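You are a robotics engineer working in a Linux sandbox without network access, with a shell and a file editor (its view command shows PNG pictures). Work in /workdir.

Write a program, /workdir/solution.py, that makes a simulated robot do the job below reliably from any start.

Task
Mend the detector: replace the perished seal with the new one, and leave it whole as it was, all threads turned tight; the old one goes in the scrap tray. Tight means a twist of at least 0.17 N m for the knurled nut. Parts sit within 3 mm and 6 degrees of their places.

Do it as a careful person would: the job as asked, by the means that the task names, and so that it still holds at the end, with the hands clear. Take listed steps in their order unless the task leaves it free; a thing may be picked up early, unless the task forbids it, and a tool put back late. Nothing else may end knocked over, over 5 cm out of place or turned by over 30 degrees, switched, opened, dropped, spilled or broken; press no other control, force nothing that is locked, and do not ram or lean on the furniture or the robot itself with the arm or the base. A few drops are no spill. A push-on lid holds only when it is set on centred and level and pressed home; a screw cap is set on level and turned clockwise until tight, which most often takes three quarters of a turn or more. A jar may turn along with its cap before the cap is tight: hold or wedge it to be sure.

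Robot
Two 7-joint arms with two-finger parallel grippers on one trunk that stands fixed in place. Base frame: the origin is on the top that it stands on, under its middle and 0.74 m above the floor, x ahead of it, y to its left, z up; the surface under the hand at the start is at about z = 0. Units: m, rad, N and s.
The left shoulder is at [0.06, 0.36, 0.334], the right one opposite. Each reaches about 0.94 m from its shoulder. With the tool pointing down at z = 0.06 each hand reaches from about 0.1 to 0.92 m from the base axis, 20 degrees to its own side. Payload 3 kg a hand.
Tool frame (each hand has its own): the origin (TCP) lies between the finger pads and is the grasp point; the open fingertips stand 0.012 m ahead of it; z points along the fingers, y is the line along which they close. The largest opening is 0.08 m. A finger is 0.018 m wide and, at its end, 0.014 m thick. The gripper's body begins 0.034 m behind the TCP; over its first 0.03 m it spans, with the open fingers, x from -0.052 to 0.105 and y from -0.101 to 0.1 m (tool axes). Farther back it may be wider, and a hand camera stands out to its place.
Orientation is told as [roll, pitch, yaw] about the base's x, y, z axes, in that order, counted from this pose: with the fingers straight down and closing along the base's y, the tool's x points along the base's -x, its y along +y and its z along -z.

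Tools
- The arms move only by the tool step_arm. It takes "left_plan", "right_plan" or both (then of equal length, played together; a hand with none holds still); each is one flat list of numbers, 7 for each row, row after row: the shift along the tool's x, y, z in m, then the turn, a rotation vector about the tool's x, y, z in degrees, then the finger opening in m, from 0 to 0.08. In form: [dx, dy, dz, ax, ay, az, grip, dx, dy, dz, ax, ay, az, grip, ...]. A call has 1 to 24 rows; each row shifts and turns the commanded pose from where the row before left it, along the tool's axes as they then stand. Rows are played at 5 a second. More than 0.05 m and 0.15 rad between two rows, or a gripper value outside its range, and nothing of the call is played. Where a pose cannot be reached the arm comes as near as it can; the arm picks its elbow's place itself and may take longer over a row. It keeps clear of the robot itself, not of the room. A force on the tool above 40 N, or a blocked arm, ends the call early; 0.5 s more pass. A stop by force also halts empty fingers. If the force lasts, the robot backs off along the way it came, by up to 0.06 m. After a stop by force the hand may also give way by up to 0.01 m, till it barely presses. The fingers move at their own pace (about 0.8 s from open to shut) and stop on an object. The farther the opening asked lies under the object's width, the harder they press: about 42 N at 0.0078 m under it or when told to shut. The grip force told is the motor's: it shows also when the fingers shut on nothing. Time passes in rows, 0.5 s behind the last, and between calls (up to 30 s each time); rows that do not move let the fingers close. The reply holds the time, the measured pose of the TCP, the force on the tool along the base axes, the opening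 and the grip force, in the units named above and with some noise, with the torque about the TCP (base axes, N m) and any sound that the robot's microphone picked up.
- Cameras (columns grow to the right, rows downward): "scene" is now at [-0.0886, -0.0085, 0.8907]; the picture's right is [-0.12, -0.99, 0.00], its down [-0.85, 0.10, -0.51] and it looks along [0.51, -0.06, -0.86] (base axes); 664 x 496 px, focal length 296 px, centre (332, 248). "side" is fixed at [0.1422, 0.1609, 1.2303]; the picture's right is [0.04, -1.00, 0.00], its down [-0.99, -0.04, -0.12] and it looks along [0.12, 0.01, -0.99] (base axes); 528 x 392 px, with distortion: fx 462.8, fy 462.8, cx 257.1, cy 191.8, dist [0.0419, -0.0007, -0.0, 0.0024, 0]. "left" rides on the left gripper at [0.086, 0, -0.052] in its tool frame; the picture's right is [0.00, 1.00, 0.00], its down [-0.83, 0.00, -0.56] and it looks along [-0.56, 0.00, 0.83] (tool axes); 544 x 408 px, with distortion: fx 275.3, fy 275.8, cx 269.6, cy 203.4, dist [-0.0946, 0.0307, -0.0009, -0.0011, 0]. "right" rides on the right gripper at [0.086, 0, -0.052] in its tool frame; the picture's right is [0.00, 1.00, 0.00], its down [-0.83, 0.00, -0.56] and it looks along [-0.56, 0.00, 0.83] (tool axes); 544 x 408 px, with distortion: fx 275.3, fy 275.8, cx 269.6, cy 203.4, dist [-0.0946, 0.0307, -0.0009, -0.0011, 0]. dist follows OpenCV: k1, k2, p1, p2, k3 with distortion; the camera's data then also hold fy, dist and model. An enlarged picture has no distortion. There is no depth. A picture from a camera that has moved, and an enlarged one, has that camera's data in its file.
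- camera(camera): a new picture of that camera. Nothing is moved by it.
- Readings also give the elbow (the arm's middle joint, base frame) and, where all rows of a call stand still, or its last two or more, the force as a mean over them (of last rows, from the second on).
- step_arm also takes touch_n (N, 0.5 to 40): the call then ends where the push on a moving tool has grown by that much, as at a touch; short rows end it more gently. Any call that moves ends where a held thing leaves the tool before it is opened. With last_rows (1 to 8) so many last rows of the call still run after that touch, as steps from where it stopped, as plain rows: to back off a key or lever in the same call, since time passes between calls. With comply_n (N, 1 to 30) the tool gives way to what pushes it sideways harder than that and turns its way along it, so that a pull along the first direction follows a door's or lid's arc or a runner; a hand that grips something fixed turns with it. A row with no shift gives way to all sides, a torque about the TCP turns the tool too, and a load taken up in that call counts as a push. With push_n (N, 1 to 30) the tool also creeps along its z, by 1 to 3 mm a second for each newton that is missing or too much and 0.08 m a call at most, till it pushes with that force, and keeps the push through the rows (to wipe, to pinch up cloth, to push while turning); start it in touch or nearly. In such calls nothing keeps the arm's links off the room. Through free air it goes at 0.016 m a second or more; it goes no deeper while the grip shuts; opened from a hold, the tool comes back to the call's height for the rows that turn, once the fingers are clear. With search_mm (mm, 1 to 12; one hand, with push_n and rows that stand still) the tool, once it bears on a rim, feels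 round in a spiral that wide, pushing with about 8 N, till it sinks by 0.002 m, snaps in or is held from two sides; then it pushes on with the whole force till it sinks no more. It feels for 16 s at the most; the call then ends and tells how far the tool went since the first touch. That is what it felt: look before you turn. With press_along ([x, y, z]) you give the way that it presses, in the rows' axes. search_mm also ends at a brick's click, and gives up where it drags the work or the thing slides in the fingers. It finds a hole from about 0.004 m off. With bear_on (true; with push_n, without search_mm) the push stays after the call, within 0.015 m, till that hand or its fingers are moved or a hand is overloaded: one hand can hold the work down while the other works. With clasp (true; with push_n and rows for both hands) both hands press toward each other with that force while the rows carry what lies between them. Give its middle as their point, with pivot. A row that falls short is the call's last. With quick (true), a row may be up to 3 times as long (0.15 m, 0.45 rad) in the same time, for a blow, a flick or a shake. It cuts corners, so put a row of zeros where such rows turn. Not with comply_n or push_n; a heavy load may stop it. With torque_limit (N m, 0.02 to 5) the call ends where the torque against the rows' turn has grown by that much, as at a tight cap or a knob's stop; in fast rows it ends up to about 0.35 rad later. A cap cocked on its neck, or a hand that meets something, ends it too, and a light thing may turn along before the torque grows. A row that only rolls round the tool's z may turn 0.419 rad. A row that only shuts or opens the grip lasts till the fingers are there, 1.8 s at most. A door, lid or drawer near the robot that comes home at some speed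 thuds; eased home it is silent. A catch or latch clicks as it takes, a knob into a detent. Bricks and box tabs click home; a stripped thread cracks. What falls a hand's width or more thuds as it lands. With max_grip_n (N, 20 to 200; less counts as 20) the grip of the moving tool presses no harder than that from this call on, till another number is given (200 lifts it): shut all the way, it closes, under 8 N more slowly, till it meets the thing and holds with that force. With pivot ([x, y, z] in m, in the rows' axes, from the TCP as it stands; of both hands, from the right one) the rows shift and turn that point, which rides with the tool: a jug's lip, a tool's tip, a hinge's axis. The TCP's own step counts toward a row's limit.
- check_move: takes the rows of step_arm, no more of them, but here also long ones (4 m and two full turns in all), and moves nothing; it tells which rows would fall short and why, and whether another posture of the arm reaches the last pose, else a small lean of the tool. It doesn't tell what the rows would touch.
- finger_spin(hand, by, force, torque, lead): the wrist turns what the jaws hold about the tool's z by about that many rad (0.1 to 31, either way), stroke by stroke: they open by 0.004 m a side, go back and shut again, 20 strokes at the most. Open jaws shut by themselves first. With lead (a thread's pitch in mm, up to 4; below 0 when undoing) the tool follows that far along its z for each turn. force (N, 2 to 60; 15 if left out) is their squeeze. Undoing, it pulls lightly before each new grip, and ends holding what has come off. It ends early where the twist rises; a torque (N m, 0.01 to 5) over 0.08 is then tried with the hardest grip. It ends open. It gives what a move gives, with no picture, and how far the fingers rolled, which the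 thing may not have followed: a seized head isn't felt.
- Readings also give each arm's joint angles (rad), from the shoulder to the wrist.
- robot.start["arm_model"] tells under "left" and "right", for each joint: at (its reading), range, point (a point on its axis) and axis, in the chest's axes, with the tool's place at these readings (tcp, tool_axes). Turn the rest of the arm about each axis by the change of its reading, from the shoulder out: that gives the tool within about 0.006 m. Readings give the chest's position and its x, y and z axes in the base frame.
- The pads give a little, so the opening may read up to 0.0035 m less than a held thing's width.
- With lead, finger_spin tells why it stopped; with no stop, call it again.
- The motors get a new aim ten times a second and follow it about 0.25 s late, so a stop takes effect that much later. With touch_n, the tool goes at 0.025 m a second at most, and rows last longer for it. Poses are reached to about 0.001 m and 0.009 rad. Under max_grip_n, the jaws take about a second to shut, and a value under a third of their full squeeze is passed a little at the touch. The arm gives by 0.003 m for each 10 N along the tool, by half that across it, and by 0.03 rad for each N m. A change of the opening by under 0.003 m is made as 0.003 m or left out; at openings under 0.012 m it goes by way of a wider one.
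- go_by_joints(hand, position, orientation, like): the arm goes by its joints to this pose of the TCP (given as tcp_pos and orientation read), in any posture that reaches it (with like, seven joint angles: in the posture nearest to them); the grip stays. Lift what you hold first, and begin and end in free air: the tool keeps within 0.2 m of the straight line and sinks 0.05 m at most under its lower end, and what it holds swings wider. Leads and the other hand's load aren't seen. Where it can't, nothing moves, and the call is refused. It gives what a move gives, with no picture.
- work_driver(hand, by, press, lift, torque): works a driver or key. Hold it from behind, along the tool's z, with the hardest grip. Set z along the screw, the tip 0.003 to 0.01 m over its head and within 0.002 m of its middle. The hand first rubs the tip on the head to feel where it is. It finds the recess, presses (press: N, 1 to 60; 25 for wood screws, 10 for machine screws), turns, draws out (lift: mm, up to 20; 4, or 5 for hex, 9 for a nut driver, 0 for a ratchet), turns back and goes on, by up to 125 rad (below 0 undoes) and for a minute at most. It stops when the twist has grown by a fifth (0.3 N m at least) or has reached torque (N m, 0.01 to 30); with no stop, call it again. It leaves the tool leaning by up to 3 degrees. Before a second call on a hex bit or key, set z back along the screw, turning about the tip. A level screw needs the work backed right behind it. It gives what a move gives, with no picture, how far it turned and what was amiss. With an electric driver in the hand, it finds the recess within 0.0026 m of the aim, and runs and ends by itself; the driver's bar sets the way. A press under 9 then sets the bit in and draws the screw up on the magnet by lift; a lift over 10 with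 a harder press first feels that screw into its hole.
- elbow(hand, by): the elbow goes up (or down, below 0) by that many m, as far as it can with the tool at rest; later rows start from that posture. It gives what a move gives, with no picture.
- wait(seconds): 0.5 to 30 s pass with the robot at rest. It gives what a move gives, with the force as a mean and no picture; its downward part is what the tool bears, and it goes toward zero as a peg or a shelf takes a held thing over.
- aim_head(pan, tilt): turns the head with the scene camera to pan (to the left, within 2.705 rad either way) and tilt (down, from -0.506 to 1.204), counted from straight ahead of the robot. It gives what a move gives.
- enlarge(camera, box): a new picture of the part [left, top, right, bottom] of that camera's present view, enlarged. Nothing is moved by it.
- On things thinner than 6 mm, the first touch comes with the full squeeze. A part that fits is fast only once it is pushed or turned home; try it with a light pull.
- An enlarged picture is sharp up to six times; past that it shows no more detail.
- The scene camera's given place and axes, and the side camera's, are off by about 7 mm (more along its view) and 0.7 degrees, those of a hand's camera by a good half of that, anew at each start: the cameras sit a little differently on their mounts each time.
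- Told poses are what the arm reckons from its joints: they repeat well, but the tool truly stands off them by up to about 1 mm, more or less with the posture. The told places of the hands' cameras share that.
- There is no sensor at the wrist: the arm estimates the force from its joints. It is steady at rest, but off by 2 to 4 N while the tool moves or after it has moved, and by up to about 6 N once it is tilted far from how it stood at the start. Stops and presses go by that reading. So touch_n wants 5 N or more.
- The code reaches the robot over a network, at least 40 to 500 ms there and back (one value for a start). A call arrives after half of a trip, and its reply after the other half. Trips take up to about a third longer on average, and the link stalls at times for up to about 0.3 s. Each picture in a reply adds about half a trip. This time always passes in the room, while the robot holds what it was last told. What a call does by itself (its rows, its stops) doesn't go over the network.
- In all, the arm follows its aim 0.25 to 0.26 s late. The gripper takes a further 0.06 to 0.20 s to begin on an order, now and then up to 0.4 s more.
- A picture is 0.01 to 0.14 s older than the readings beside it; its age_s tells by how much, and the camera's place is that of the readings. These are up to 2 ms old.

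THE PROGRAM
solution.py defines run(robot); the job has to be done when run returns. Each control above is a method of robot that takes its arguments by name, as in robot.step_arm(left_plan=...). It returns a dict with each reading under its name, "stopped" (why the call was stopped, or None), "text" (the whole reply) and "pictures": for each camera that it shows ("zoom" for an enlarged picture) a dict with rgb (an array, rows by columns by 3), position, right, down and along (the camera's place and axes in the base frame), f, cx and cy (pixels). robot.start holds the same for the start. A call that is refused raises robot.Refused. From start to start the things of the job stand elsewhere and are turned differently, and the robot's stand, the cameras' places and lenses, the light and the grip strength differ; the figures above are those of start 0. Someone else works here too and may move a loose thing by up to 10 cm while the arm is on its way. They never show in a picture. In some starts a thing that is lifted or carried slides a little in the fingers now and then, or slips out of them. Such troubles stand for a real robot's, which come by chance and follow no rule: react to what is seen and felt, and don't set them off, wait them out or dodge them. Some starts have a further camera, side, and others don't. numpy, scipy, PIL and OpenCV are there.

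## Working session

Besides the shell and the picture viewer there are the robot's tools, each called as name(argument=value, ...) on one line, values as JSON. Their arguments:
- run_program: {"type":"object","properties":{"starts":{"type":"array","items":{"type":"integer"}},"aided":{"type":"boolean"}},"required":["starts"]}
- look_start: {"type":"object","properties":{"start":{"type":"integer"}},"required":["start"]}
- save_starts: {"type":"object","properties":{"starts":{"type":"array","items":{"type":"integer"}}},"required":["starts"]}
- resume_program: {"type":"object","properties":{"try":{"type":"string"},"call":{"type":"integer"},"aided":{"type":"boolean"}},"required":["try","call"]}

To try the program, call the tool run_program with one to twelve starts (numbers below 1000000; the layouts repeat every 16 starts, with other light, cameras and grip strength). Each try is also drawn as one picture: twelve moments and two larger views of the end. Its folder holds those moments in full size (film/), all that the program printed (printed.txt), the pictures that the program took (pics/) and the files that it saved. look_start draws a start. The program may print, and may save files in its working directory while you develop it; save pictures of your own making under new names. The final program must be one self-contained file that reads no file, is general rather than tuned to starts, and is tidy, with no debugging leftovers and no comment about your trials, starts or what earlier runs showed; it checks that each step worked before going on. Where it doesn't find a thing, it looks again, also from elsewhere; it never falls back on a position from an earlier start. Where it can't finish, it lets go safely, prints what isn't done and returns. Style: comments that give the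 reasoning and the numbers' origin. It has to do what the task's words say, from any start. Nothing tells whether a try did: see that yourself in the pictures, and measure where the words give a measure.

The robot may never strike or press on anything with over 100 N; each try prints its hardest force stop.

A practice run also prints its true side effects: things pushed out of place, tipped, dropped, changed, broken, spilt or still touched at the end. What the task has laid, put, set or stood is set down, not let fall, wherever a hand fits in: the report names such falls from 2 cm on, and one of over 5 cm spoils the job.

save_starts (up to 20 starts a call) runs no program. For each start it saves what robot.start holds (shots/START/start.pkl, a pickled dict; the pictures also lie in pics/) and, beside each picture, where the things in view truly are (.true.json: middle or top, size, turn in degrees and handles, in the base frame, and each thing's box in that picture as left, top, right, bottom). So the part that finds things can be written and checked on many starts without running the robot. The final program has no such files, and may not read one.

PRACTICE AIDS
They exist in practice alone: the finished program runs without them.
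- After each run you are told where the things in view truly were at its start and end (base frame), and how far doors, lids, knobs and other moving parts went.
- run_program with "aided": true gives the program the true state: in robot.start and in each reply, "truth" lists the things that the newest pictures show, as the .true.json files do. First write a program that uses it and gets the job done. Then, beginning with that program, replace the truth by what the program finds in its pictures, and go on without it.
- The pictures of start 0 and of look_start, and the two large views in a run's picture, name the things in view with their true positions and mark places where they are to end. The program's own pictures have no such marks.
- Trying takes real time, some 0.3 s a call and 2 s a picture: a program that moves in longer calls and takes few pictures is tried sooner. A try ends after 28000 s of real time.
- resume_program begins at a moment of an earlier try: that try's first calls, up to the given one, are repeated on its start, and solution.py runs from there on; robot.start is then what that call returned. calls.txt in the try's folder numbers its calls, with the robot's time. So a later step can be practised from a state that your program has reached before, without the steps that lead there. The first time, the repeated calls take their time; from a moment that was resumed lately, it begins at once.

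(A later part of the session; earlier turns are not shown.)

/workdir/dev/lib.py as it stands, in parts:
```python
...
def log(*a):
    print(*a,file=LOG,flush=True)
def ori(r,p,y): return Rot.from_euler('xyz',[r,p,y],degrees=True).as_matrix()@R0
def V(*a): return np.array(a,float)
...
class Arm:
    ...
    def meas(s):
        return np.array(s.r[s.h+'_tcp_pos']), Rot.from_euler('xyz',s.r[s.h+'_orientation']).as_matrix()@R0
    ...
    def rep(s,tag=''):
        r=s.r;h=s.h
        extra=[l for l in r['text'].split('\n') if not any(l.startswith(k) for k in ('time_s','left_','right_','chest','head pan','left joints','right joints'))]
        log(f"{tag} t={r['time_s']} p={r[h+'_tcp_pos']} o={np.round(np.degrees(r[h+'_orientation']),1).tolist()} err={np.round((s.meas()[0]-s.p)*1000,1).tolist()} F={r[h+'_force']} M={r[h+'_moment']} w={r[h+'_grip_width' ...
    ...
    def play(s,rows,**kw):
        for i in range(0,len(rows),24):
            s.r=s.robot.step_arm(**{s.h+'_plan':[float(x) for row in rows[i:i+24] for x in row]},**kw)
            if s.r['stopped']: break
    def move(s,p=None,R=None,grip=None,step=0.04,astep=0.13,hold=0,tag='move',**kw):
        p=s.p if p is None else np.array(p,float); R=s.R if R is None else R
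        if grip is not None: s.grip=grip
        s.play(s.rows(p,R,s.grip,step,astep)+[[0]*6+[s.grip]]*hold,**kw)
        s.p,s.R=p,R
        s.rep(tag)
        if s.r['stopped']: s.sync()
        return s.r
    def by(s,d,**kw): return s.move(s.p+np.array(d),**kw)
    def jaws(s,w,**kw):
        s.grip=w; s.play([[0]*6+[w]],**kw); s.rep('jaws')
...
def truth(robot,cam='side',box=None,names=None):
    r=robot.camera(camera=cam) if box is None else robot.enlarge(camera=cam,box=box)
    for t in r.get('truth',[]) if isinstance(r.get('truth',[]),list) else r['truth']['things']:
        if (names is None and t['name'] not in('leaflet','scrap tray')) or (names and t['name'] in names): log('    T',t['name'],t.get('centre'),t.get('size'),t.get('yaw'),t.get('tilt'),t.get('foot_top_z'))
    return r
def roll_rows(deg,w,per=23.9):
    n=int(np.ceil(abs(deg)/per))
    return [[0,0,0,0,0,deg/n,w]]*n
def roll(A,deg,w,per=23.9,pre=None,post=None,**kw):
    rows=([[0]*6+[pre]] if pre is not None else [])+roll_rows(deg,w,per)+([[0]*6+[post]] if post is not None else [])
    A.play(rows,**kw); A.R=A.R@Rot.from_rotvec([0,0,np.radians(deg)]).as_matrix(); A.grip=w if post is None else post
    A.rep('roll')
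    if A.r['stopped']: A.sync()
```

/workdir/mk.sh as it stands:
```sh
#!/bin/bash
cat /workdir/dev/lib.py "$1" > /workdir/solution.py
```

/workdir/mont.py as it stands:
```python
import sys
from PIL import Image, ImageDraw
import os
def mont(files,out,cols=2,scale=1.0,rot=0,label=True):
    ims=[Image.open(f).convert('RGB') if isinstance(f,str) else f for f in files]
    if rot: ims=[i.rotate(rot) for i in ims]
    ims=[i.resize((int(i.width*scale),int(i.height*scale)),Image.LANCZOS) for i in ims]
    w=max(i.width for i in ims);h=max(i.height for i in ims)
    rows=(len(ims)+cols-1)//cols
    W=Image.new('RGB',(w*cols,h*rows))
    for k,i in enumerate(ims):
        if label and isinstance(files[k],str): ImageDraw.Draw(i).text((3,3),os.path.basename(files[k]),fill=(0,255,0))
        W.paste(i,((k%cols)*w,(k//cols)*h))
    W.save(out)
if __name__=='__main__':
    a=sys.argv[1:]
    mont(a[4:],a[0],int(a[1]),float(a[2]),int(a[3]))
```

run_program(starts=[0], aided=true)

```text
start 0: the program ran to its end; ended at 84 s after 48 calls; force stops 0; side effects: none; picture: runs/004_start0/film.png
truly, at the start (base frame, m): detector float middle [0.335, 0.14, 0.073], turned -90.0 degrees; seal middle [0.379, -0.017, 0.006], turned -127.0 degrees; sight tube middle [0.335, 0.14, 0.094], turned -90.0 degrees; vent head middle [0.335, 0.14, 0.164], turned -90.0 degrees; knurled nut middle [0.335, 0.181, 0.163], turned -90.0 degrees; knurled nut middle [0.335, 0.099, 0.163], turned -90.0 degrees; perished seal middle [0.335, 0.14, 0.048], turned -90.0 degrees; scrap tray top [0.459, -0.23, 0.004], turned -122.0 degrees; scrap tray middle [0.459, -0.23, 0.011], turned -122.0 degrees; leaflet middle [0.572, 0.515, 0.133], turned -81.0 degrees
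truly, at the end (base frame, m): detector float middle [0.335, 0.14, 0.073], turned -90.0 degrees; seal middle [0.379, -0.017, 0.006], turned -127.0 degrees; sight tube middle [0.335, 0.14, 0.094], turned -90.0 degrees; top gasket middle [0.335, 0.141, 0.136], turned -90.0 degrees; vent head middle [0.336, 0.141, 0.164], turned -90.0 degrees; knurled nut middle [0.335, 0.181, 0.163], turned -90.0 degrees; knurled nut middle [0.335, 0.099, 0.168], turned -94.0 degrees; perished seal middle [0.335, 0.14, 0.048], turned -90.0 degrees; scrap tray top [0.459, -0.23, 0.004], turned -122.0 degrees; scrap tray middle [0.459, -0.23, 0.011], turned -122.0 degrees
```

```bash
cd /workdir; R=$(ls -d runs/* | tail -1); cat $R/log.txt | grep -v '^move' | sed 's/ q=\[[^]]*\]//; s/ o=\[[^]]*\]//'
```

```text
roll t=10.3 p=[0.3339, 0.0991, 0.1722] err=[-1.1, 0.1, 1.2] F=[-3.7, 1.1, 3.3] M=[0.22, 0.31, 0.06] w=0.0238 gf=23.8  
pull t=11.5 p=[0.3339, 0.0991, 0.1723] err=[-1.1, 0.1, -0.7] F=[0.0, 3.5, -2.5] M=[0.23, 0.25, 0.06] w=0.0238 gf=24.2  
roll t=15.7 p=[0.3343, 0.0993, 0.1718] err=[-0.7, 0.3, 0.3] F=[0.1, 0.7, 0.4] M=[-0.08, 0.0, 0.05] w=0.0298 gf=0.0  
roll t=18.2 p=[0.334, 0.0993, 0.1723] err=[-1.0, 0.3, 0.8] F=[-4.0, 0.5, 3.2] M=[-0.05, -0.04, 0.03] w=0.0237 gf=24.3  
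pull t=19.5 p=[0.334, 0.0993, 0.1723] err=[-1.0, 0.3, -1.2] F=[-3.0, 2.8, -2.1] M=[-0.07, -0.07, -0.01] w=0.0237 gf=24.6  
    T vent head [0.336, 0.141, 0.164] [0.108, 0.052, 0.042] -90.0 0 [0.143, 0.186]
    T knurled nut [0.335, 0.181, 0.163] [0.025, 0.025, 0.016] -90.0 0 [0.155, 0.171]
    T knurled nut [0.335, 0.099, 0.164] [0.025, 0.025, 0.016] -96.0 0 [0.156, 0.172]
roll t=23.1 p=[0.335, 0.0983, 0.1726] err=[0.0, -0.7, 0.6] F=[1.0, 0.4, -1.2] M=[-0.08, -0.01, 0.02] w=0.0298 gf=0.1  
roll t=25.9 p=[0.3346, 0.0993, 0.173] err=[-0.4, 0.3, 1.0] F=[0.9, 3.4, 1.8] M=[-0.03, 0.22, -0.12] w=0.0237 gf=25.7  
pull t=27.1 p=[0.3346, 0.0993, 0.173] err=[-0.4, 0.3, -1.0] F=[2.1, 5.5, -3.4] M=[0.0, 0.18, -0.11] w=0.0237 gf=24.9  
roll t=30.9 p=[0.3349, 0.0984, 0.1727] err=[-0.1, -0.6, 0.2] F=[-1.6, 0.9, 0.8] M=[-0.12, -0.09, 0.01] w=0.0298 gf=0.1  
roll t=33.5 p=[0.3343, 0.0995, 0.1734] err=[-0.7, 0.5, 0.9] F=[0.8, 2.3, 3.0] M=[-0.1, -0.06, 0.0] w=0.0237 gf=25.0  
pull t=34.7 p=[0.3343, 0.0995, 0.1734] err=[-0.7, 0.5, -1.1] F=[2.1, 4.5, -2.6] M=[-0.08, -0.1, 0.01] w=0.0237 gf=24.7  
    T vent head [0.336, 0.141, 0.164] [0.108, 0.052, 0.042] -90.0 1 [0.143, 0.186]
    T knurled nut [0.335, 0.181, 0.163] [0.025, 0.025, 0.016] -90.0 0 [0.155, 0.171]
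    T knurled nut [0.335, 0.099, 0.165] [0.025, 0.025, 0.016] -95.0 0 [0.157, 0.173]
roll t=38.7 p=[0.335, 0.0985, 0.1736] err=[0.0, -0.5, 0.6] F=[-0.6, 0.2, 0.1] M=[-0.02, -0.2, 0.04] w=0.0298 gf=0.0  
roll t=41.3 p=[0.3347, 0.0995, 0.1738] err=[-0.3, 0.5, 0.8] F=[0.8, 2.7, 0.8] M=[-0.02, -0.09, 0.05] w=0.0237 gf=24.6  
pull t=42.5 p=[0.3347, 0.0995, 0.1738] err=[-0.3, 0.5, -1.2] F=[2.1, 4.6, -4.4] M=[-0.04, -0.16, 0.06] w=0.0237 gf=24.9  
roll t=46.3 p=[0.3351, 0.0983, 0.1737] err=[0.1, -0.7, 0.2] F=[0.9, 0.5, 0.5] M=[-0.1, 0.1, 0.08] w=0.0298 gf=0.0  
roll t=48.9 p=[0.3344, 0.0992, 0.1742] err=[-0.6, 0.2, 0.7] F=[-1.2, -0.4, 2.0] M=[0.06, 0.05, -0.02] w=0.0237 gf=25.4  
pull t=50.1 p=[0.3344, 0.0992, 0.1743] err=[-0.6, 0.2, -1.2] F=[0.5, 4.1, -3.4] M=[0.06, 0.02, -0.03] w=0.0237 gf=25.0  
    T vent head [0.336, 0.141, 0.164] [0.108, 0.052, 0.042] -90.0 1 [0.143, 0.186]
    T knurled nut [0.335, 0.181, 0.163] [0.025, 0.025, 0.016] -90.0 0 [0.155, 0.171]
    T knurled nut [0.335, 0.099, 0.166] [0.025, 0.025, 0.016] -94.0 0 [0.158, 0.174]
roll t=53.7 p=[0.3341, 0.0987, 0.1741] err=[-0.9, -0.3, 0.1] F=[-0.4, 0.6, -0.8] M=[0.0, -0.04, -0.09] w=0.0298 gf=0.0  
roll t=56.3 p=[0.3344, 0.0993, 0.1748] err=[-0.6, 0.3, 0.8] F=[-2.7, -0.4, 2.6] M=[0.02, 0.12, -0.05] w=0.0237 gf=25.3  
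pull t=57.5 p=[0.3344, 0.0993, 0.1748] err=[-0.6, 0.3, -1.2] F=[-1.5, 1.8, -2.6] M=[0.05, 0.06, -0.02] w=0.0237 gf=24.5  
roll t=61.0 p=[0.3345, 0.0991, 0.1746] err=[-0.5, 0.1, 0.1] F=[0.9, -0.6, -1.1] M=[0.07, 0.08, -0.08] w=0.0298 gf=0.1  
roll t=63.6 p=[0.3344, 0.0993, 0.1751] err=[-0.6, 0.3, 0.6] F=[-2.3, 0.6, 0.5] M=[-0.04, 0.09, -0.1] w=0.0238 gf=24.9  
pull t=64.8 p=[0.3344, 0.0993, 0.1751] err=[-0.6, 0.3, -1.4] F=[-1.7, 1.8, -2.4] M=[-0.01, 0.06, -0.09] w=0.0237 gf=24.5  
    T vent head [0.336, 0.141, 0.164] [0.108, 0.052, 0.042] -90.0 1 [0.143, 0.186]
    T knurled nut [0.335, 0.181, 0.163] [0.025, 0.025, 0.016] -90.0 0 [0.155, 0.171]
    T knurled nut [0.335, 0.099, 0.167] [0.025, 0.025, 0.016] -94.0 0 [0.159, 0.175]
roll t=68.3 p=[0.3344, 0.0988, 0.1755] err=[-0.6, -0.2, 0.5] F=[-0.3, 1.2, 0.4] M=[-0.11, 0.04, -0.1] w=0.0298 gf=0.1  
roll t=71.0 p=[0.3342, 0.0992, 0.176] err=[-0.8, 0.2, 1.0] F=[1.3, 4.2, 1.8] M=[-0.02, 0.24, -0.08] w=0.0237 gf=25.0  
pull t=72.2 p=[0.3342, 0.0992, 0.176] err=[-0.8, 0.2, -1.0] F=[2.3, 5.9, -2.8] M=[0.0, 0.2, -0.1] w=0.0237 gf=24.7  
roll t=76.0 p=[0.3344, 0.0988, 0.1756] err=[-0.6, -0.2, 0.1] F=[0.7, 0.5, -0.2] M=[0.16, 0.11, 0.03] w=0.0298 gf=0.0  
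roll t=78.6 p=[0.334, 0.0992, 0.1763] err=[-1.0, 0.2, 0.8] F=[-2.9, 0.2, 3.7] M=[-0.07, 0.04, 0.03] w=0.0237 gf=25.5  
pull t=79.8 p=[0.334, 0.0992, 0.1763] err=[-1.0, 0.2, -1.2] F=[-1.8, 2.1, -1.3] M=[-0.03, 0.01, 0.03] w=0.0237 gf=24.9  
    T vent head [0.336, 0.141, 0.164] [0.108, 0.052, 0.042] -90.0 1 [0.143, 0.186]
    T knurled nut [0.335, 0.181, 0.163] [0.025, 0.025, 0.016] -90.0 0 [0.155, 0.171]
    T knurled nut [0.335, 0.099, 0.168] [0.025, 0.025, 0.016] -94.0 0 [0.16, 0.176]
roll t=83.5 p=[0.3348, 0.0991, 0.1762] err=[-0.2, 0.1, 0.2] F=[1.0, 0.0, 0.2] M=[-0.15, 0.19, 0.08] w=0.0298 gf=0.0  
```

```bash
cd /workdir; cat > dev/e3.py <<'E'
def run(robot):
    A=Arm(robot,'right'); A.p=V(0.335,0.099,0.176); A.R=ori(0,0,40)
    for k in range(10):
        roll(A,-240,0.019,pre=0.019)
        A.by([0,0,0.003],hold=2,tag='pull')
        truth(robot,'right',names=['knurled nut']) if k%3==0 else None
        if A.meas()[0][2]-A.p[2]>-0.0008: break
        A.by([0,0,-0.0023])
        roll(A,240,0.030,pre=0.030)
    A.by([0,0,0.02],step=0.01)
    truth(robot,'right',names=['knurled nut'])
    robot.enlarge(camera='right',box=[180,240,360,400])
E
./mk.sh dev/e3.py
```

```text
(no output)
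```

resume_program(try="004_start0", call=48, aided=true)

```text
start 0: the program ran to its end; ended at 98 s after 10 calls; force stops 0; side effects: fob nut1 is still touched; picture: runs/005_start0/film.png
truly, at the start (base frame, m): detector float middle [0.335, 0.14, 0.073], turned -90.0 degrees; seal middle [0.379, -0.017, 0.006], turned -127.0 degrees; sight tube middle [0.335, 0.14, 0.094], turned -90.0 degrees; vent head middle [0.335, 0.14, 0.164], turned -90.0 degrees; knurled nut middle [0.335, 0.181, 0.163], turned -90.0 degrees; knurled nut middle [0.335, 0.099, 0.163], turned -90.0 degrees; perished seal middle [0.335, 0.14, 0.048], turned -90.0 degrees; scrap tray top [0.459, -0.23, 0.004], turned -122.0 degrees; scrap tray middle [0.459, -0.23, 0.011], turned -122.0 degrees; leaflet middle [0.572, 0.515, 0.133], turned -81.0 degrees
truly, at the end (base frame, m): detector float middle [0.335, 0.14, 0.073], turned -90.0 degrees; seal middle [0.379, -0.017, 0.006], turned -127.0 degrees; sight tube middle [0.335, 0.14, 0.094], turned -90.0 degrees; vent head middle [0.336, 0.141, 0.164], turned -90.0 degrees; knurled nut middle [0.335, 0.181, 0.163], turned -90.0 degrees; knurled nut middle [0.335, 0.098, 0.191], turned 26.0 degrees; perished seal middle [0.335, 0.14, 0.048], turned -90.0 degrees; scrap tray top [0.459, -0.23, 0.004], turned -122.0 degrees; scrap tray middle [0.459, -0.23, 0.011], turned -122.0 degrees
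```

```bash
cd /workdir; R=$(ls -d runs/* | tail -1); echo $R; ls $R/pics | grep png; cat $R/log.txt | grep -v '^roll' | sed 's/ q=\[[^]]*\]//; s/ o=\[[^]]*\]//'
```

```text
runs/005_start0
064_right.png
072_right.png
073_zoom.png
pull t=88.1 p=[0.3344, 0.0994, 0.177] err=[-0.6, 0.4, -2.0] F=[2.1, 3.4, -4.3] M=[-0.06, 0.01, -0.07] w=0.0237 gf=25.7  
    T knurled nut [0.335, 0.181, 0.163] [0.025, 0.025, 0.016] -90.0 0 [0.155, 0.171]
    T knurled nut [0.335, 0.099, 0.169] [0.025, 0.025, 0.016] 146.0 0 [0.161, 0.177]
move t=89.1 p=[0.3344, 0.0994, 0.1769] err=[-0.6, 0.4, 0.2] F=[1.0, 1.3, 0.4] M=[-0.1, 0.01, -0.05] w=0.0237 gf=24.6  
pull t=96.7 p=[0.3344, 0.0991, 0.1799] err=[-0.6, 0.1, 0.2] F=[0.0, 1.0, -1.0] M=[-0.08, 0.03, -0.24] w=0.0237 gf=24.6  
move t=97.7 p=[0.3347, 0.0984, 0.1994] err=[-0.3, -0.6, -0.3] F=[-0.9, 1.5, -0.5] M=[-0.17, 0.11, -0.18] w=0.0237 gf=24.5  
    T knurled nut [0.335, 0.181, 0.163] [0.025, 0.025, 0.016] -90.0 0 [0.155, 0.171]
    T knurled nut [0.335, 0.098, 0.191] [0.025, 0.025, 0.016] 26.0 0 [0.183, 0.199]
```

```bash
cd /workdir; P=runs/005_start0/pics; python3 mont.py /tmp/a.png 2 1 0 $P/072_right.png $P/073_zoom.png; tail -12 runs/005_start0/calls.txt
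```

```text
47 80.8 s step_arm
48 83.5 s step_arm
49 86.9 s step_arm
50 88.1 s step_arm
51 88.2 s camera
52 89.1 s step_arm
53 92.3 s step_arm
54 95.5 s step_arm
55 96.7 s step_arm
56 97.7 s step_arm
57 97.9 s camera
58 98.0 s enlarge
```

View /tmp/a.png

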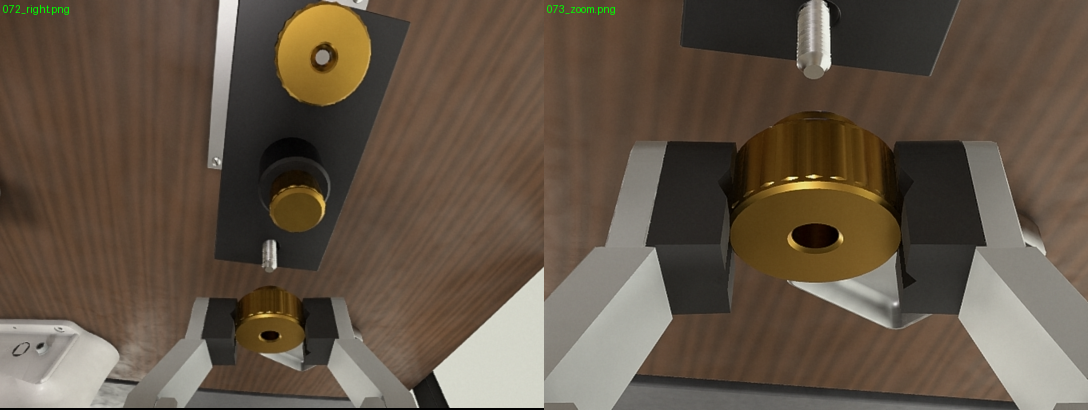

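```bash
cd /workdir; cat > dev/e4.py <<'E'
def run(robot):
    A=Arm(robot,'right'); A.grip=0.019
    A.move(V(0.25,-0.06,0.21),ori(0,0,90))
    A.move(V(0.25,-0.06,0.025))
    A.move(V(0.25,-0.06,0.005),touch_n=5,step=0.005)
    A.jaws(0.04); A.by([0,0,0.07]); truth(robot,'right',names=['knurled nut'])
    A.move(V(0.25,-0.06,0.22))
    A.move(V(0.335,0.181,0.22),ori(0,0,-35),grip=0.031)
    A.move(V(0.335,0.181,0.1715),step=0.02)
    for k in range(8):
        A.play([[0]*6+[0.019]]+roll_rows(-263,0.019,24)+[[0]*6+[0.03]]+roll_rows(263,0.03,24)); A.rep('stroke')
        A.play([[0,0,-0.0007,0,0,0,0.03]]) if 0 else None
        if k%2: A.by([0,0,0.0015])
    roll(A,-125,0.019,pre=0.019)
    A.by([0,0,0.004],hold=2,tag='pull')
    A.by([0,0,0.03])
    truth(robot,'right',names=['knurled nut'])
    A.move(V(0.25,-0.12,0.21),ori(0,0,90))
    A.move(V(0.25,-0.12,0.025))
    A.move(V(0.25,-0.12,0.005),touch_n=5,step=0.005)
    A.jaws(0.04); A.by([0,0,0.07])
    A.move(V(0.25,-0.12,0.24))
    A.move(V(0.335,0.14,0.23),grip=0.07)
    truth(robot,'right')
    A.move(V(0.335,0.14,0.157),step=0.02)
    A.jaws(0.044)
    A.by([0,0,0.02],step=0.004)
    A.by([0,0,0.04])
    truth(robot,'right')
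    A.move(V(0.35,-0.13,0.22))
    A.move(V(0.35,-0.13,0.025))
    A.move(V(0.35,-0.13,0.005),touch_n=5,step=0.005)
    A.jaws(0.07); A.by([0,0,0.07])
    A.move(V(0.35,-0.13,0.22))
    truth(robot,'right')
    A.move(V(0.335,0.14,0.20))
    truth(robot,'right')
    A.move(V(0.36,0.14,0.17),ori(0,-25,0)) if 0 else None
E
./mk.sh dev/e4.py
```

```text
(no output)
```

resume_program(try="005_start0", call=56, aided=true)

```text
start 0: the program ran to its end; ended at 153 s after 47 calls; force stops 2, the hardest at 96 N; side effects: none; picture: runs/006_start0/film.png
truly, at the start (base frame, m): detector float middle [0.335, 0.14, 0.073], turned -90.0 degrees; seal middle [0.379, -0.017, 0.006], turned -127.0 degrees; sight tube middle [0.335, 0.14, 0.094], turned -90.0 degrees; vent head middle [0.335, 0.14, 0.164], turned -90.0 degrees; knurled nut middle [0.335, 0.181, 0.163], turned -90.0 degrees; knurled nut middle [0.335, 0.099, 0.163], turned -90.0 degrees; perished seal middle [0.335, 0.14, 0.048], turned -90.0 degrees; scrap tray top [0.459, -0.23, 0.004], turned -122.0 degrees; scrap tray middle [0.459, -0.23, 0.011], turned -122.0 degrees; leaflet middle [0.572, 0.515, 0.133], turned -81.0 degrees
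truly, at the end (base frame, m): detector float middle [0.335, 0.14, 0.073], turned -90.0 degrees; seal middle [0.379, -0.017, 0.006], turned -127.0 degrees; sight tube middle [0.335, 0.14, 0.094], turned -90.0 degrees; top gasket middle [0.335, 0.141, 0.136], turned -90.0 degrees; vent head middle [0.335, 0.141, 0.164], turned -90.0 degrees; knurled nut middle [0.335, 0.181, 0.163], turned -90.0 degrees; knurled nut middle [0.334, -0.031, 0.013], turned -149.0 degrees; perished seal middle [0.335, 0.14, 0.048], turned -90.0 degrees; scrap tray top [0.459, -0.23, 0.004], turned -122.0 degrees; leaflet middle [0.572, 0.515, 0.133], turned -81.0 degrees
```

```bash
cd /workdir; cat > lg.sh <<'E'
#!/bin/bash
cd /workdir; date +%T; R=$(ls -d runs/* | tail -1); echo $R; ls $R/pics | grep png | tr '\n' ' '; echo; tail -1 $R/calls.txt; cat $R/log.txt | grep -Ev "${1:-^zzz}" | sed 's/ q=\[[^]]*\]//; s/, /,/g'
E
chmod +x lg.sh; ./lg.sh '^move.*gf=[0-9.]* q=[^]]*\]  $'
```

```text
11:54:10
runs/006_start0
080_right.png 102_right.png 111_right.png 117_right.png 125_right.png 127_right.png 
103 152.8 s camera
move t=99.8 p=[0.3169,0.0636,0.2031] o=[0.1,-0.2,-42.9] err=[66.9,123.6,-6.9] F=[0.5,1.2,-0.7] M=[-0.16,0.07,0.01] w=0.0237 gf=25.4  ['right hand out of reach,approached as far as the arm can: row 6 (row 6: joint 2,7 at its end (1 is at the shoulder); short by 0.007 m and 0.122 rad)']
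move t=100.9 p=[0.3144,0.0654,0.1674] o=[0.4,-0.3,-42.8] err=[64.4,125.4,142.4] F=[0.2,0.2,3.4] M=[0.07,-0.13,-0.03] w=0.0237 gf=24.9 stopped in row 3 (right hand): the force on the tool passed its limit at 40 N (the readings are from after the stop); the commanded pose is now the measured one ['stops so far: 1,the hardest at 40 N','stopped in row 3 (right hand): the force on the tool passed its limit at 40 N (the readings are from after the stop); the commanded pose is now the measured one']
move t=101.9 p=[0.3145,0.0656,0.1675] o=[0.4,-0.3,-42.8] err=[64.5,125.6,162.5] F=[1.0,1.0,2.7] M=[-0.09,0.0,-0.01] w=0.0237 gf=24.6 stopped in row 2 (right hand): the force on the tool changed by as much as was asked; the commanded pose now lies on the row's line,as far along as the tool got ['stops so far: 1,the hardest at 40 N',"stopped in row 2 (right hand): the force on the tool changed by as much as was asked; the commanded pose now lies on the row's line,as far along as the tool got"]
jaws t=102.9 p=[0.3149,0.0652,0.1673] o=[0.4,-0.2,-42.7] err=[0.4,-0.4,-0.2] F=[-0.5,-1.0,4.3] M=[-0.09,-0.02,-0.04] w=0.0395 gf=0.2  ['heard: thud','stops so far: 1,the hardest at 40 N']
move t=103.9 p=[0.3149,0.0654,0.2363] o=[0.4,-0.2,-42.8] err=[0.4,-0.2,-1.2] F=[1.1,1.5,-0.2] M=[-0.28,0.09,-0.15] w=0.0397 gf=0.1  ['stops so far: 1,the hardest at 40 N']
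    T knurled nut [0.335,0.181,0.163] [0.025,0.025,0.016] -90.0 0 [0.155,0.171]
    T knurled nut [0.334,-0.031,0.013] [0.025,0.025,0.016] -149.0 90 [-0.001,0.026]
move t=105.5 p=[0.2507,-0.0602,0.2202] o=[0.4,-0.2,-42.7] err=[0.7,-0.2,0.2] F=[1.3,2.4,-0.6] M=[-0.21,0.24,-0.11] w=0.0397 gf=0.0  ['stops so far: 1,the hardest at 40 N']
move t=107.6 p=[0.2916,0.0592,0.2192] o=[0.1,-0.3,-39.1] err=[-43.4,-121.8,-0.8] F=[0.3,0.9,0.6] M=[-0.2,-0.07,-0.04] w=0.0307 gf=0.1  ['right hand out of reach,approached as far as the arm can: row 4 (row 4: joint 2,7 at its end (1 is at the shoulder); short by 0.02 m and 0.017 rad)','stops so far: 1,the hardest at 40 N']
move t=109.0 p=[0.29,0.0595,0.1709] o=[0.1,-0.3,-39.6] err=[-45.0,-121.5,-0.6] F=[0.5,0.8,0.7] M=[-0.05,0.14,0.06] w=0.0307 gf=0.1  ['stops so far: 1,the hardest at 40 N']
stroke t=110.9 p=[0.2887,0.0596,0.1711] o=[0.1,-0.3,-40.1] err=[-46.3,-121.4,-0.4] F=[0.9,1.1,0.6] M=[-0.09,0.16,-0.02] w=0.0187 gf=0.1  ['right hand out of reach,approached as far as the arm can: row 2 (row 2: joint 2,7 at its end (1 is at the shoulder); short by 0.002 m and 0.419 rad)','stops so far: 1,the hardest at 40 N']
stroke t=111.9 p=[0.2882,0.0597,0.171] o=[0.1,-0.3,-39.6] err=[-46.8,-121.3,-0.5] F=[1.0,0.8,1.4] M=[-0.14,0.19,-0.05] w=0.0187 gf=0.1  ['right hand out of reach,approached as far as the arm can: row 2 (row 2: joint 2,7 at its end (1 is at the shoulder); short by 0.001 m and 0.419 rad)','stops so far: 1,the hardest at 40 N']
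move t=113.2 p=[0.2885,0.0595,0.1724] o=[0.1,-0.3,-39.6] err=[-46.5,-121.5,-0.6] F=[-0.4,0.4,0.8] M=[-0.01,-0.08,-0.09] w=0.0307 gf=0.1  ['stops so far: 1,the hardest at 40 N']
stroke t=114.4 p=[0.2874,0.0599,0.1727] o=[0.1,-0.3,-39.6] err=[-47.6,-121.1,-0.3] F=[0.4,0.8,0.1] M=[-0.06,-0.16,0.0] w=0.0187 gf=0.0  ['right hand out of reach,approached as far as the arm can: row 2 (row 2: joint 2,7 at its end (1 is at the shoulder); short by 0.001 m and 0.419 rad)','stops so far: 1,the hardest at 40 N']
stroke t=115.4 p=[0.2864,0.0599,0.1724] o=[0.4,-0.8,-39.1] err=[-48.6,-121.1,-0.6] F=[0.3,-0.2,0.0] M=[0.1,-0.06,-0.1] w=0.0187 gf=0.1  ['right hand out of reach,approached as far as the arm can: row 2 (row 2: joint 2,7 at its end (1 is at the shoulder); short by 0.001 m and 0.419 rad)','stops so far: 1,the hardest at 40 N']
move t=116.7 p=[0.2867,0.0599,0.174] o=[0.1,-0.5,-39.1] err=[-48.3,-121.1,-0.5] F=[-2.0,0.7,-0.3] M=[-0.16,-0.13,-0.1] w=0.0307 gf=0.0  ['stops so far: 1,the hardest at 40 N']
stroke t=117.9 p=[0.2856,0.0602,0.1739] o=[0.1,-0.5,-39.1] err=[-49.4,-120.8,-0.6] F=[-0.6,0.8,0.8] M=[-0.02,-0.1,-0.03] w=0.0187 gf=0.0  ['right hand out of reach,approached as far as the arm can: row 2 (row 2: joint 2,7 at its end (1 is at the shoulder); short by 0.001 m and 0.419 rad)','stops so far: 1,the hardest at 40 N']
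stroke t=118.9 p=[0.2841,0.0604,0.1746] o=[0.1,-0.5,-39.1] err=[-50.9,-120.6,0.1] F=[-0.1,-0.4,0.2] M=[0.08,0.05,-0.07] w=0.0187 gf=0.0  ['right hand out of reach,approached as far as the arm can: row 2 (row 2: joint 2,7 at its end (1 is at the shoulder); short by 0.001 m and 0.419 rad)','stops so far: 1,the hardest at 40 N']
move t=120.2 p=[0.2838,0.0603,0.176] o=[0.4,-0.9,-39.1] err=[-51.2,-120.7,-0.0] F=[-0.6,-0.3,-0.9] M=[0.04,-0.03,0.03] w=0.0307 gf=0.1  ['stops so far: 1,the hardest at 40 N']
stroke t=121.4 p=[0.2828,0.0604,0.1758] o=[0.3,-0.9,-38.6] err=[-52.2,-120.6,-0.2] F=[0.1,-0.8,0.0] M=[0.07,0.04,-0.04] w=0.0187 gf=0.0  ['right hand out of reach,approached as far as the arm can: row 2 (row 2: joint 2,7 at its end (1 is at the shoulder); short by 0.001 m and 0.419 rad)','stops so far: 1,the hardest at 40 N']
stroke t=122.4 p=[0.2819,0.0604,0.176] o=[0.4,-0.9,-38.6] err=[-53.1,-120.6,-0.0] F=[0.6,-0.9,0.5] M=[0.11,0.15,0.01] w=0.0187 gf=0.0  ['right hand out of reach,approached as far as the arm can: row 2 (row 2: joint 2,7 at its end (1 is at the shoulder); short by 0.001 m and 0.419 rad)','stops so far: 1,the hardest at 40 N']
move t=123.7 p=[0.2819,0.0604,0.1775] o=[0.0,-1.2,-38.6] err=[-53.1,-120.6,-0.0] F=[1.9,0.3,-0.5] M=[0.06,0.15,-0.1] w=0.0307 gf=0.0  ['stops so far: 1,the hardest at 40 N']
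roll t=124.9 p=[0.281,0.0606,0.1775] o=[0.0,-1.2,-38.6] err=[-54.0,-120.4,-0.0] F=[1.2,-0.1,-0.1] M=[0.09,0.12,-0.02] w=0.0187 gf=0.1  ['right hand out of reach,approached as far as the arm can: row 2 (row 2: joint 2,7 at its end (1 is at the shoulder); short by 0.001 m and 0.367 rad)','stops so far: 1,the hardest at 40 N']
pull t=126.1 p=[0.2809,0.0605,0.1821] o=[0.0,-1.2,-38.6] err=[-54.1,-120.5,0.6] F=[0.4,0.5,-0.8] M=[-0.09,-0.1,-0.05] w=0.0187 gf=0.1  ['stops so far: 1,the hardest at 40 N']
move t=126.9 p=[0.2811,0.0604,0.2119] o=[0.0,-1.2,-38.6] err=[-53.9,-120.6,0.4] F=[-0.3,1.9,-0.2] M=[-0.11,-0.08,-0.15] w=0.0187 gf=0.0  ['stops so far: 1,the hardest at 40 N']
    T knurled nut [0.335,0.181,0.163] [0.025,0.025,0.016] -90.0 0 [0.155,0.171]
    T knurled nut [0.334,-0.031,0.013] [0.025,0.025,0.016] -149.0 90 [-0.001,0.026]
move t=128.7 p=[0.1702,0.2127,0.2075] o=[0.0,-1.2,-38.3] err=[-79.8,332.7,-2.5] F=[1.8,-0.4,-0.1] M=[0.1,0.07,-0.06] w=0.0187 gf=0.0  ['right hand out of reach,approached as far as the arm can: row 5 (row 5: the arm would meet the other arm; short by 0.007 m and 0.0 rad)','stops so far: 1,the hardest at 40 N']
move t=130.0 p=[0.1718,0.212,0.1054] o=[0.1,-1.1,-38.3] err=[-78.2,332.0,80.4] F=[-1.0,0.3,1.4] M=[-0.05,-0.03,0.1] w=0.0187 gf=0.0  ["right hand out of reach,approached as far as the arm can: row 3 (row 3: the arm would meet the robot's body; short by 0.009 m and 0.0 rad)",'stops so far: 1,the hardest at 40 N']
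move t=130.9 p=[0.1718,0.2119,0.1059] o=[0.2,-1.1,-38.3] err=[-78.2,331.9,100.9] F=[-0.6,0.4,0.7] M=[-0.06,-0.02,0.1] w=0.0187 gf=0.0  ["right hand out of reach,approached as far as the arm can: row 1 (row 1: the arm would meet the robot's body; short by 0.004 m and 0.0 rad)",'stops so far: 1,the hardest at 40 N']
jaws t=132.1 p=[0.1718,0.2119,0.1059] o=[0.1,-1.1,-38.3] err=[-78.2,331.9,100.9] F=[-0.7,0.6,0.6] M=[-0.1,-0.03,0.08] w=0.0397 gf=0.1  ['stops so far: 1,the hardest at 40 N']
move t=133.1 p=[0.1708,0.2123,0.1757] o=[0.2,-1.1,-38.3] err=[-79.2,332.3,100.7] F=[0.7,0.7,-0.4] M=[-0.16,0.12,-0.24] w=0.0397 gf=0.1  ['stops so far: 1,the hardest at 40 N']
move t=134.1 p=[0.1699,0.2132,0.2075] o=[0.2,-1.1,-38.3] err=[-80.1,333.2,-32.5] F=[-0.6,-0.2,-2.6] M=[0.07,0.01,-0.12] w=0.0397 gf=0.0  ['right hand out of reach,approached as far as the arm can: row 2 (row 2: the arm would meet the other arm; short by 0.033 m and 0.0 rad)','stops so far: 1,the hardest at 40 N']
move t=136.1 p=[0.2841,0.0394,0.2037] o=[0.3,-1.0,-38.7] err=[-50.9,-100.6,-26.3] F=[0.4,0.5,2.2] M=[-0.18,-0.01,0.11] w=0.0698 gf=0.0  ['right hand out of reach,approached as far as the arm can: row 6 (row 6: joint 2,7 at its end (1 is at the shoulder); short by 0.027 m and 0.0 rad)','stops so far: 1,the hardest at 40 N']
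    T detector float [0.335,0.14,0.073] [0.03,0.03,0.062] -90.0 0 [0.042,0.104]
    T seal [0.379,-0.017,0.006] [0.054,0.054,0.012] -127.0 0 [0.0,0.012]
    T sight tube [0.335,0.14,0.094] [0.05,0.05,0.08] -90.0 0 [0.054,0.134]
    T top gasket [0.335,0.14,0.136] [0.05,0.05,0.015] -90.0 0 [0.128,0.143]
    T vent head [0.336,0.141,0.164] [0.108,0.052,0.042] -90.0 0 [0.143,0.185]
    T knurled nut [0.335,0.181,0.163] [0.025,0.025,0.016] -90.0 0 [0.155,0.171]
    T knurled nut [0.334,-0.031,0.013] [0.025,0.025,0.016] -149.0 90 [-0.001,0.026]
    T perished seal [0.335,0.14,0.048] [0.054,0.054,0.012] -90.0 0 [0.042,0.054]
move t=137.7 p=[0.285,0.0369,0.1349] o=[1.6,-1.0,-40.0] err=[-50.0,-103.1,-22.1] F=[-1.2,-7.6,12.7] M=[0.64,-0.14,0.0] w=0.069 gf=0.0  ['stops so far: 1,the hardest at 40 N']
jaws t=138.7 p=[0.2855,0.0379,0.1331] o=[1.4,-1.2,-39.9] err=[-49.5,-102.1,-23.9] F=[0.1,-4.0,8.5] M=[0.4,-0.37,-0.08] w=0.0438 gf=0.0  ['stops so far: 1,the hardest at 40 N']
move t=139.5 p=[0.2855,0.0379,0.1331] o=[1.4,-1.2,-39.9] err=[-49.5,-102.1,-43.9] F=[0.1,-3.8,8.3] M=[0.35,-0.34,-0.11] w=0.0438 gf=0.0  ['right hand out of reach,approached as far as the arm can: row 1 (row 1: joint 2,7 at its end (1 is at the shoulder); short by 0.004 m and 0.017 rad)','stops so far: 1,the hardest at 40 N']
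move t=140.5 p=[0.2845,0.0388,0.1703] o=[0.2,-1.4,-39.5] err=[-50.5,-101.2,-46.7] F=[0.2,0.1,-1.8] M=[-0.15,0.16,-0.14] w=0.0438 gf=0.0  ['stops so far: 1,the hardest at 40 N']
    T detector float [0.335,0.14,0.073] [0.03,0.03,0.062] -90.0 0 [0.042,0.104]
    T seal [0.379,-0.017,0.006] [0.054,0.054,0.012] -127.0 0 [0.0,0.012]
    T sight tube [0.335,0.14,0.094] [0.05,0.05,0.08] -90.0 0 [0.054,0.134]
    T top gasket [0.335,0.141,0.136] [0.05,0.05,0.015] -90.0 0 [0.128,0.143]
    T vent head [0.335,0.141,0.164] [0.108,0.052,0.042] -90.0 0 [0.143,0.185]
    T knurled nut [0.335,0.181,0.163] [0.025,0.025,0.016] -90.0 0 [0.155,0.171]
    T knurled nut [0.334,-0.031,0.013] [0.025,0.025,0.016] -149.0 90 [-0.001,0.026]
    T perished seal [0.335,0.14,0.048] [0.054,0.054,0.012] -90.0 0 [0.042,0.054]
move t=142.6 p=[0.1053,0.1714,0.167] o=[0.3,-1.5,-39.6] err=[-244.7,301.4,-53.0] F=[1.8,-0.1,0.2] M=[0.0,0.32,-0.01] w=0.0438 gf=0.0  ['right hand out of reach,approached as far as the arm can: row 6 (row 6: the arm would meet the other arm; short by 0.01 m and 0.0 rad)','stops so far: 1,the hardest at 40 N']
move t=144.3 p=[0.1094,0.1702,0.0128] o=[0.0,-1.6,-39.7] err=[-240.6,300.2,-12.2] F=[0.5,-1.0,2.8] M=[-0.04,0.05,0.28] w=0.0438 gf=0.1 stopped in row 5 (right hand): the force on the tool passed its limit at 96 N (the readings are from after the stop); the commanded pose is now the measured one ['stops so far: 2,the hardest at 96 N','stopped in row 5 (right hand): the force on the tool passed its limit at 96 N (the readings are from after the stop); the commanded pose is now the measured one']
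move t=145.9 p=[0.119,0.1587,0.0127] o=[0.0,-1.6,-39.7] err=[-231.0,288.7,7.7] F=[0.7,0.1,0.4] M=[0.0,0.0,-0.13] w=0.0438 gf=0.3 stopped in row 5 (right hand): the force on the tool changed by as much as was asked; the commanded pose now lies on the row's line,as far along as the tool got ['stops so far: 2,the hardest at 96 N',"stopped in row 5 (right hand): the force on the tool changed by as much as was asked; the commanded pose now lies on the row's line,as far along as the tool got"]
jaws t=147.1 p=[0.119,0.1586,0.0127] o=[0.0,-1.5,-39.7] err=[0.0,-0.1,0.0] F=[-0.5,0.0,0.9] M=[0.06,-0.11,-0.07] w=0.0699 gf=0.3  ['stops so far: 2,the hardest at 96 N']
move t=148.1 p=[0.1188,0.1572,0.0822] o=[0.0,-1.5,-39.7] err=[-0.2,-1.5,-0.5] F=[2.4,0.6,-0.4] M=[-0.09,0.36,-0.08] w=0.0699 gf=0.2  ['stops so far: 2,the hardest at 96 N']
move t=150.5 p=[0.2698,-0.0307,0.1718] o=[0.0,-1.5,-39.7] err=[-80.2,99.3,-48.2] F=[-0.3,0.8,1.1] M=[-0.1,0.0,0.01] w=0.0699 gf=0.0  ['right hand out of reach,approached as far as the arm can: row 7 (row 7: joint 2,7 at its end (1 is at the shoulder); short by 0.018 m and 0.0 rad)','stops so far: 2,the hardest at 96 N']
    T detector float [0.335,0.14,0.073] [0.03,0.03,0.062] -90.0 0 [0.042,0.104]
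    T seal [0.379,-0.017,0.006] [0.054,0.054,0.012] -127.0 0 [0.0,0.012]
    T sight tube [0.335,0.14,0.094] [0.05,0.05,0.08] -90.0 0 [0.054,0.134]
    T vent head [0.335,0.141,0.164] [0.108,0.052,0.042] -90.0 0 [0.143,0.185]
    T knurled nut [0.335,0.181,0.163] [0.025,0.025,0.016] -90.0 0 [0.155,0.171]
    T knurled nut [0.334,-0.031,0.013] [0.025,0.025,0.016] -149.0 90 [-0.001,0.026]
    T perished seal [0.335,0.14,0.048] [0.054,0.054,0.012] -90.0 0 [0.042,0.054]
move t=152.7 p=[0.2556,0.2396,0.1526] o=[-0.3,-1.7,-39.7] err=[-79.4,99.6,-47.4] F=[0.2,-1.0,0.0] M=[0.08,-0.1,0.04] w=0.0699 gf=0.0  ['stops so far: 2,the hardest at 96 N']
    T detector float [0.335,0.14,0.073] [0.03,0.03,0.062] -90.0 0 [0.042,0.104]
    T seal [0.379,-0.017,0.006] [0.054,0.054,0.012] -127.0 0 [0.0,0.012]
    T sight tube [0.335,0.14,0.094] [0.05,0.05,0.08] -90.0 0 [0.054,0.134]
    T top gasket [0.335,0.141,0.136] [0.05,0.05,0.015] -90.0 0 [0.128,0.143]
    T vent head [0.335,0.141,0.164] [0.108,0.052,0.042] -90.0 0 [0.143,0.185]
    T knurled nut [0.335,0.181,0.163] [0.025,0.025,0.016] -90.0 0 [0.155,0.171]
    T perished seal [0.335,0.14,0.048] [0.054,0.054,0.012] -90.0 0 [0.042,0.054]
```

```bash
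cd /workdir; grep -o 'o=\[[^]]*\]\|q=\[[^]]*\]' runs/004_start0/log.txt | paste - - | sed -n '2,8p;38,44p'; echo; grep -o 'o=\[[^]]*\]\|q=\[[^]]*\]' runs/005_start0/log.txt | paste - -; echo;  grep -o 'o=\[[^]]*\]\|q=\[[^]]*\]' runs/006_start0/log.txt | paste - - | head -2
cat > dev/kin.py <<'E'
import numpy as np, pickle
from scipy.spatial.transform import Rotation as Rot
d=pickle.load(open('/workdir/shots/0/start.pkl','rb'))
M=d['arm_model']; CH=np.array(d['chest position'])
R0=np.diag([-1.,1,-1])
def fk(h,q,full=False):
    m=M[h]; R=np.eye(3); t=np.zeros(3); pts=[];axs=[]
    for i in range(7):
        a=np.array(m['axis'][i]);a/=np.linalg.norm(a); p=np.array(m['point'][i])
        pts.append(R@p+t+CH); axs.append(R@a)
        Ri=Rot.from_rotvec(a*(q[i]-m['at'][i])).as_matrix()
        t=t+R@(p-Ri@p); R=R@Ri
    p=R@np.array(m['tcp'])+t+CH; Rt=R@np.array(m['tool_axes']).T
    return (p,Rt,np.array(pts),np.array(axs)) if full else (p,Rt)
def ik(h,p,R,q0,it=100,null=0.0):
    q=np.array(q0,float); rng=np.array(M[h]['range'])
    for _ in range(it):
        pc,Rc,pts,axs=fk(h,q,True)
        e=np.r_[p-pc,Rot.from_matrix(R@Rc.T).as_rotvec()*0.3]
        if np.abs(e).max()<1e-4: break
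        J=np.vstack([np.cross(axs,pc-pts).T,axs.T*0.3])
        dq=J.T@np.linalg.solve(J@J.T+1e-4*np.eye(6),e)
        dq*=min(1,0.3/np.abs(dq).max())
        q=np.clip(q+dq,rng[:,0],rng[:,1])
    return q,np.abs(e).max()
def ori(r,p,y): return Rot.from_euler('xyz',[r,p,y],degrees=True).as_matrix()@R0
if __name__=='__main__':
    print(fk('right',[0.716,0.211,0.314,2.271,-0.108,0.67,-0.459]))
    print(fk('right',[-0.08,0.459,1.126,2.238,-0.611,0.792,-3.442]))
E
python3 dev/kin.py
```

```text
o=[0.0, 0.0, 40.0]	q=[0.691, 0.115, 0.342, 2.244, -0.052, 0.791, 0.372]
o=[0.0, 0.1, 39.9]	q=[0.698, 0.209, 0.328, 2.269, -0.106, 0.677, 0.407]
o=[0.1, -0.2, -139.9]	q=[0.279, 0.272, 0.75, 2.262, -0.286, 0.703, -2.608]
o=[0.0, -0.1, -140.0]	q=[0.279, 0.271, 0.75, 2.262, -0.286, 0.702, -2.606]
o=[0.0, -0.1, -140.0]	q=[0.279, 0.271, 0.75, 2.262, -0.288, 0.702, -2.606]
o=[0.2, 0.1, 39.9]	q=[0.675, 0.211, 0.354, 2.267, -0.112, 0.679, 0.412]
o=[0.0, -0.1, -139.8]	q=[0.307, 0.265, 0.723, 2.262, -0.272, 0.7, -2.62]
o=[-0.1, -0.1, -139.6]	q=[0.295, 0.258, 0.737, 2.26, -0.265, 0.707, -2.628]
o=[0.1, 0.1, 39.5]	q=[0.677, 0.204, 0.353, 2.267, -0.108, 0.688, 0.417]
o=[0.0, -0.1, -140.2]	q=[0.272, 0.264, 0.759, 2.26, -0.278, 0.709, -2.609]
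o=[0.0, -0.1, -140.1]	q=[0.271, 0.264, 0.761, 2.26, -0.278, 0.71, -2.611]
o=[0.0, -0.1, -140.1]	q=[0.271, 0.264, 0.761, 2.26, -0.278, 0.71, -2.611]
o=[0.1, 0.1, 39.8]	q=[0.658, 0.202, 0.372, 2.267, -0.112, 0.688, 0.415]

o=[0.0, 0.1, -79.6]	q=[0.133, 0.304, 0.901, 2.257, -0.361, 0.724, -3.608]
o=[0.0, 0.1, -79.7]	q=[0.131, 0.304, 0.901, 2.257, -0.361, 0.724, -3.608]
o=[0.0, 0.1, -79.8]	q=[0.131, 0.304, 0.901, 2.257, -0.361, 0.724, -3.604]
o=[0.0, -0.1, 39.6]	q=[0.67, 0.201, 0.36, 2.269, -0.112, 0.686, 0.419]
o=[0.1, 0.0, -79.8]	q=[0.136, 0.3, 0.895, 2.258, -0.358, 0.723, -3.608]
o=[0.1, 0.0, -80.0]	q=[0.133, 0.293, 0.901, 2.258, -0.349, 0.728, -3.611]
o=[0.0, 0.0, -80.0]	q=[0.096, 0.244, 0.941, 2.251, -0.288, 0.763, -3.653]

o=[0.1, -0.2, -42.9]	q=[-0.36, 1.719, 1.799, 2.267, -1.545, 1.843, -3.641]
o=[0.4, -0.3, -42.8]	q=[-0.382, 1.73, 1.714, 2.29, -1.606, 1.784, -3.644]
(array([0.33496012, 0.09928313, 0.17065948]), array([[-0.00370046, -0.99998932,  0.00330937],
       [-0.99999418,  0.00370424,  0.00111963],
       [-0.00113224, -0.00330575, -0.99999396]]))
(array([0.33364959, 0.09986179, 0.17239422]), array([[-0.18725981,  0.98227557,  0.00847185],
       [ 0.98229769,  0.18729678, -0.00380456],
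       [-0.00532423,  0.0076089 , -0.99995694]]))
```

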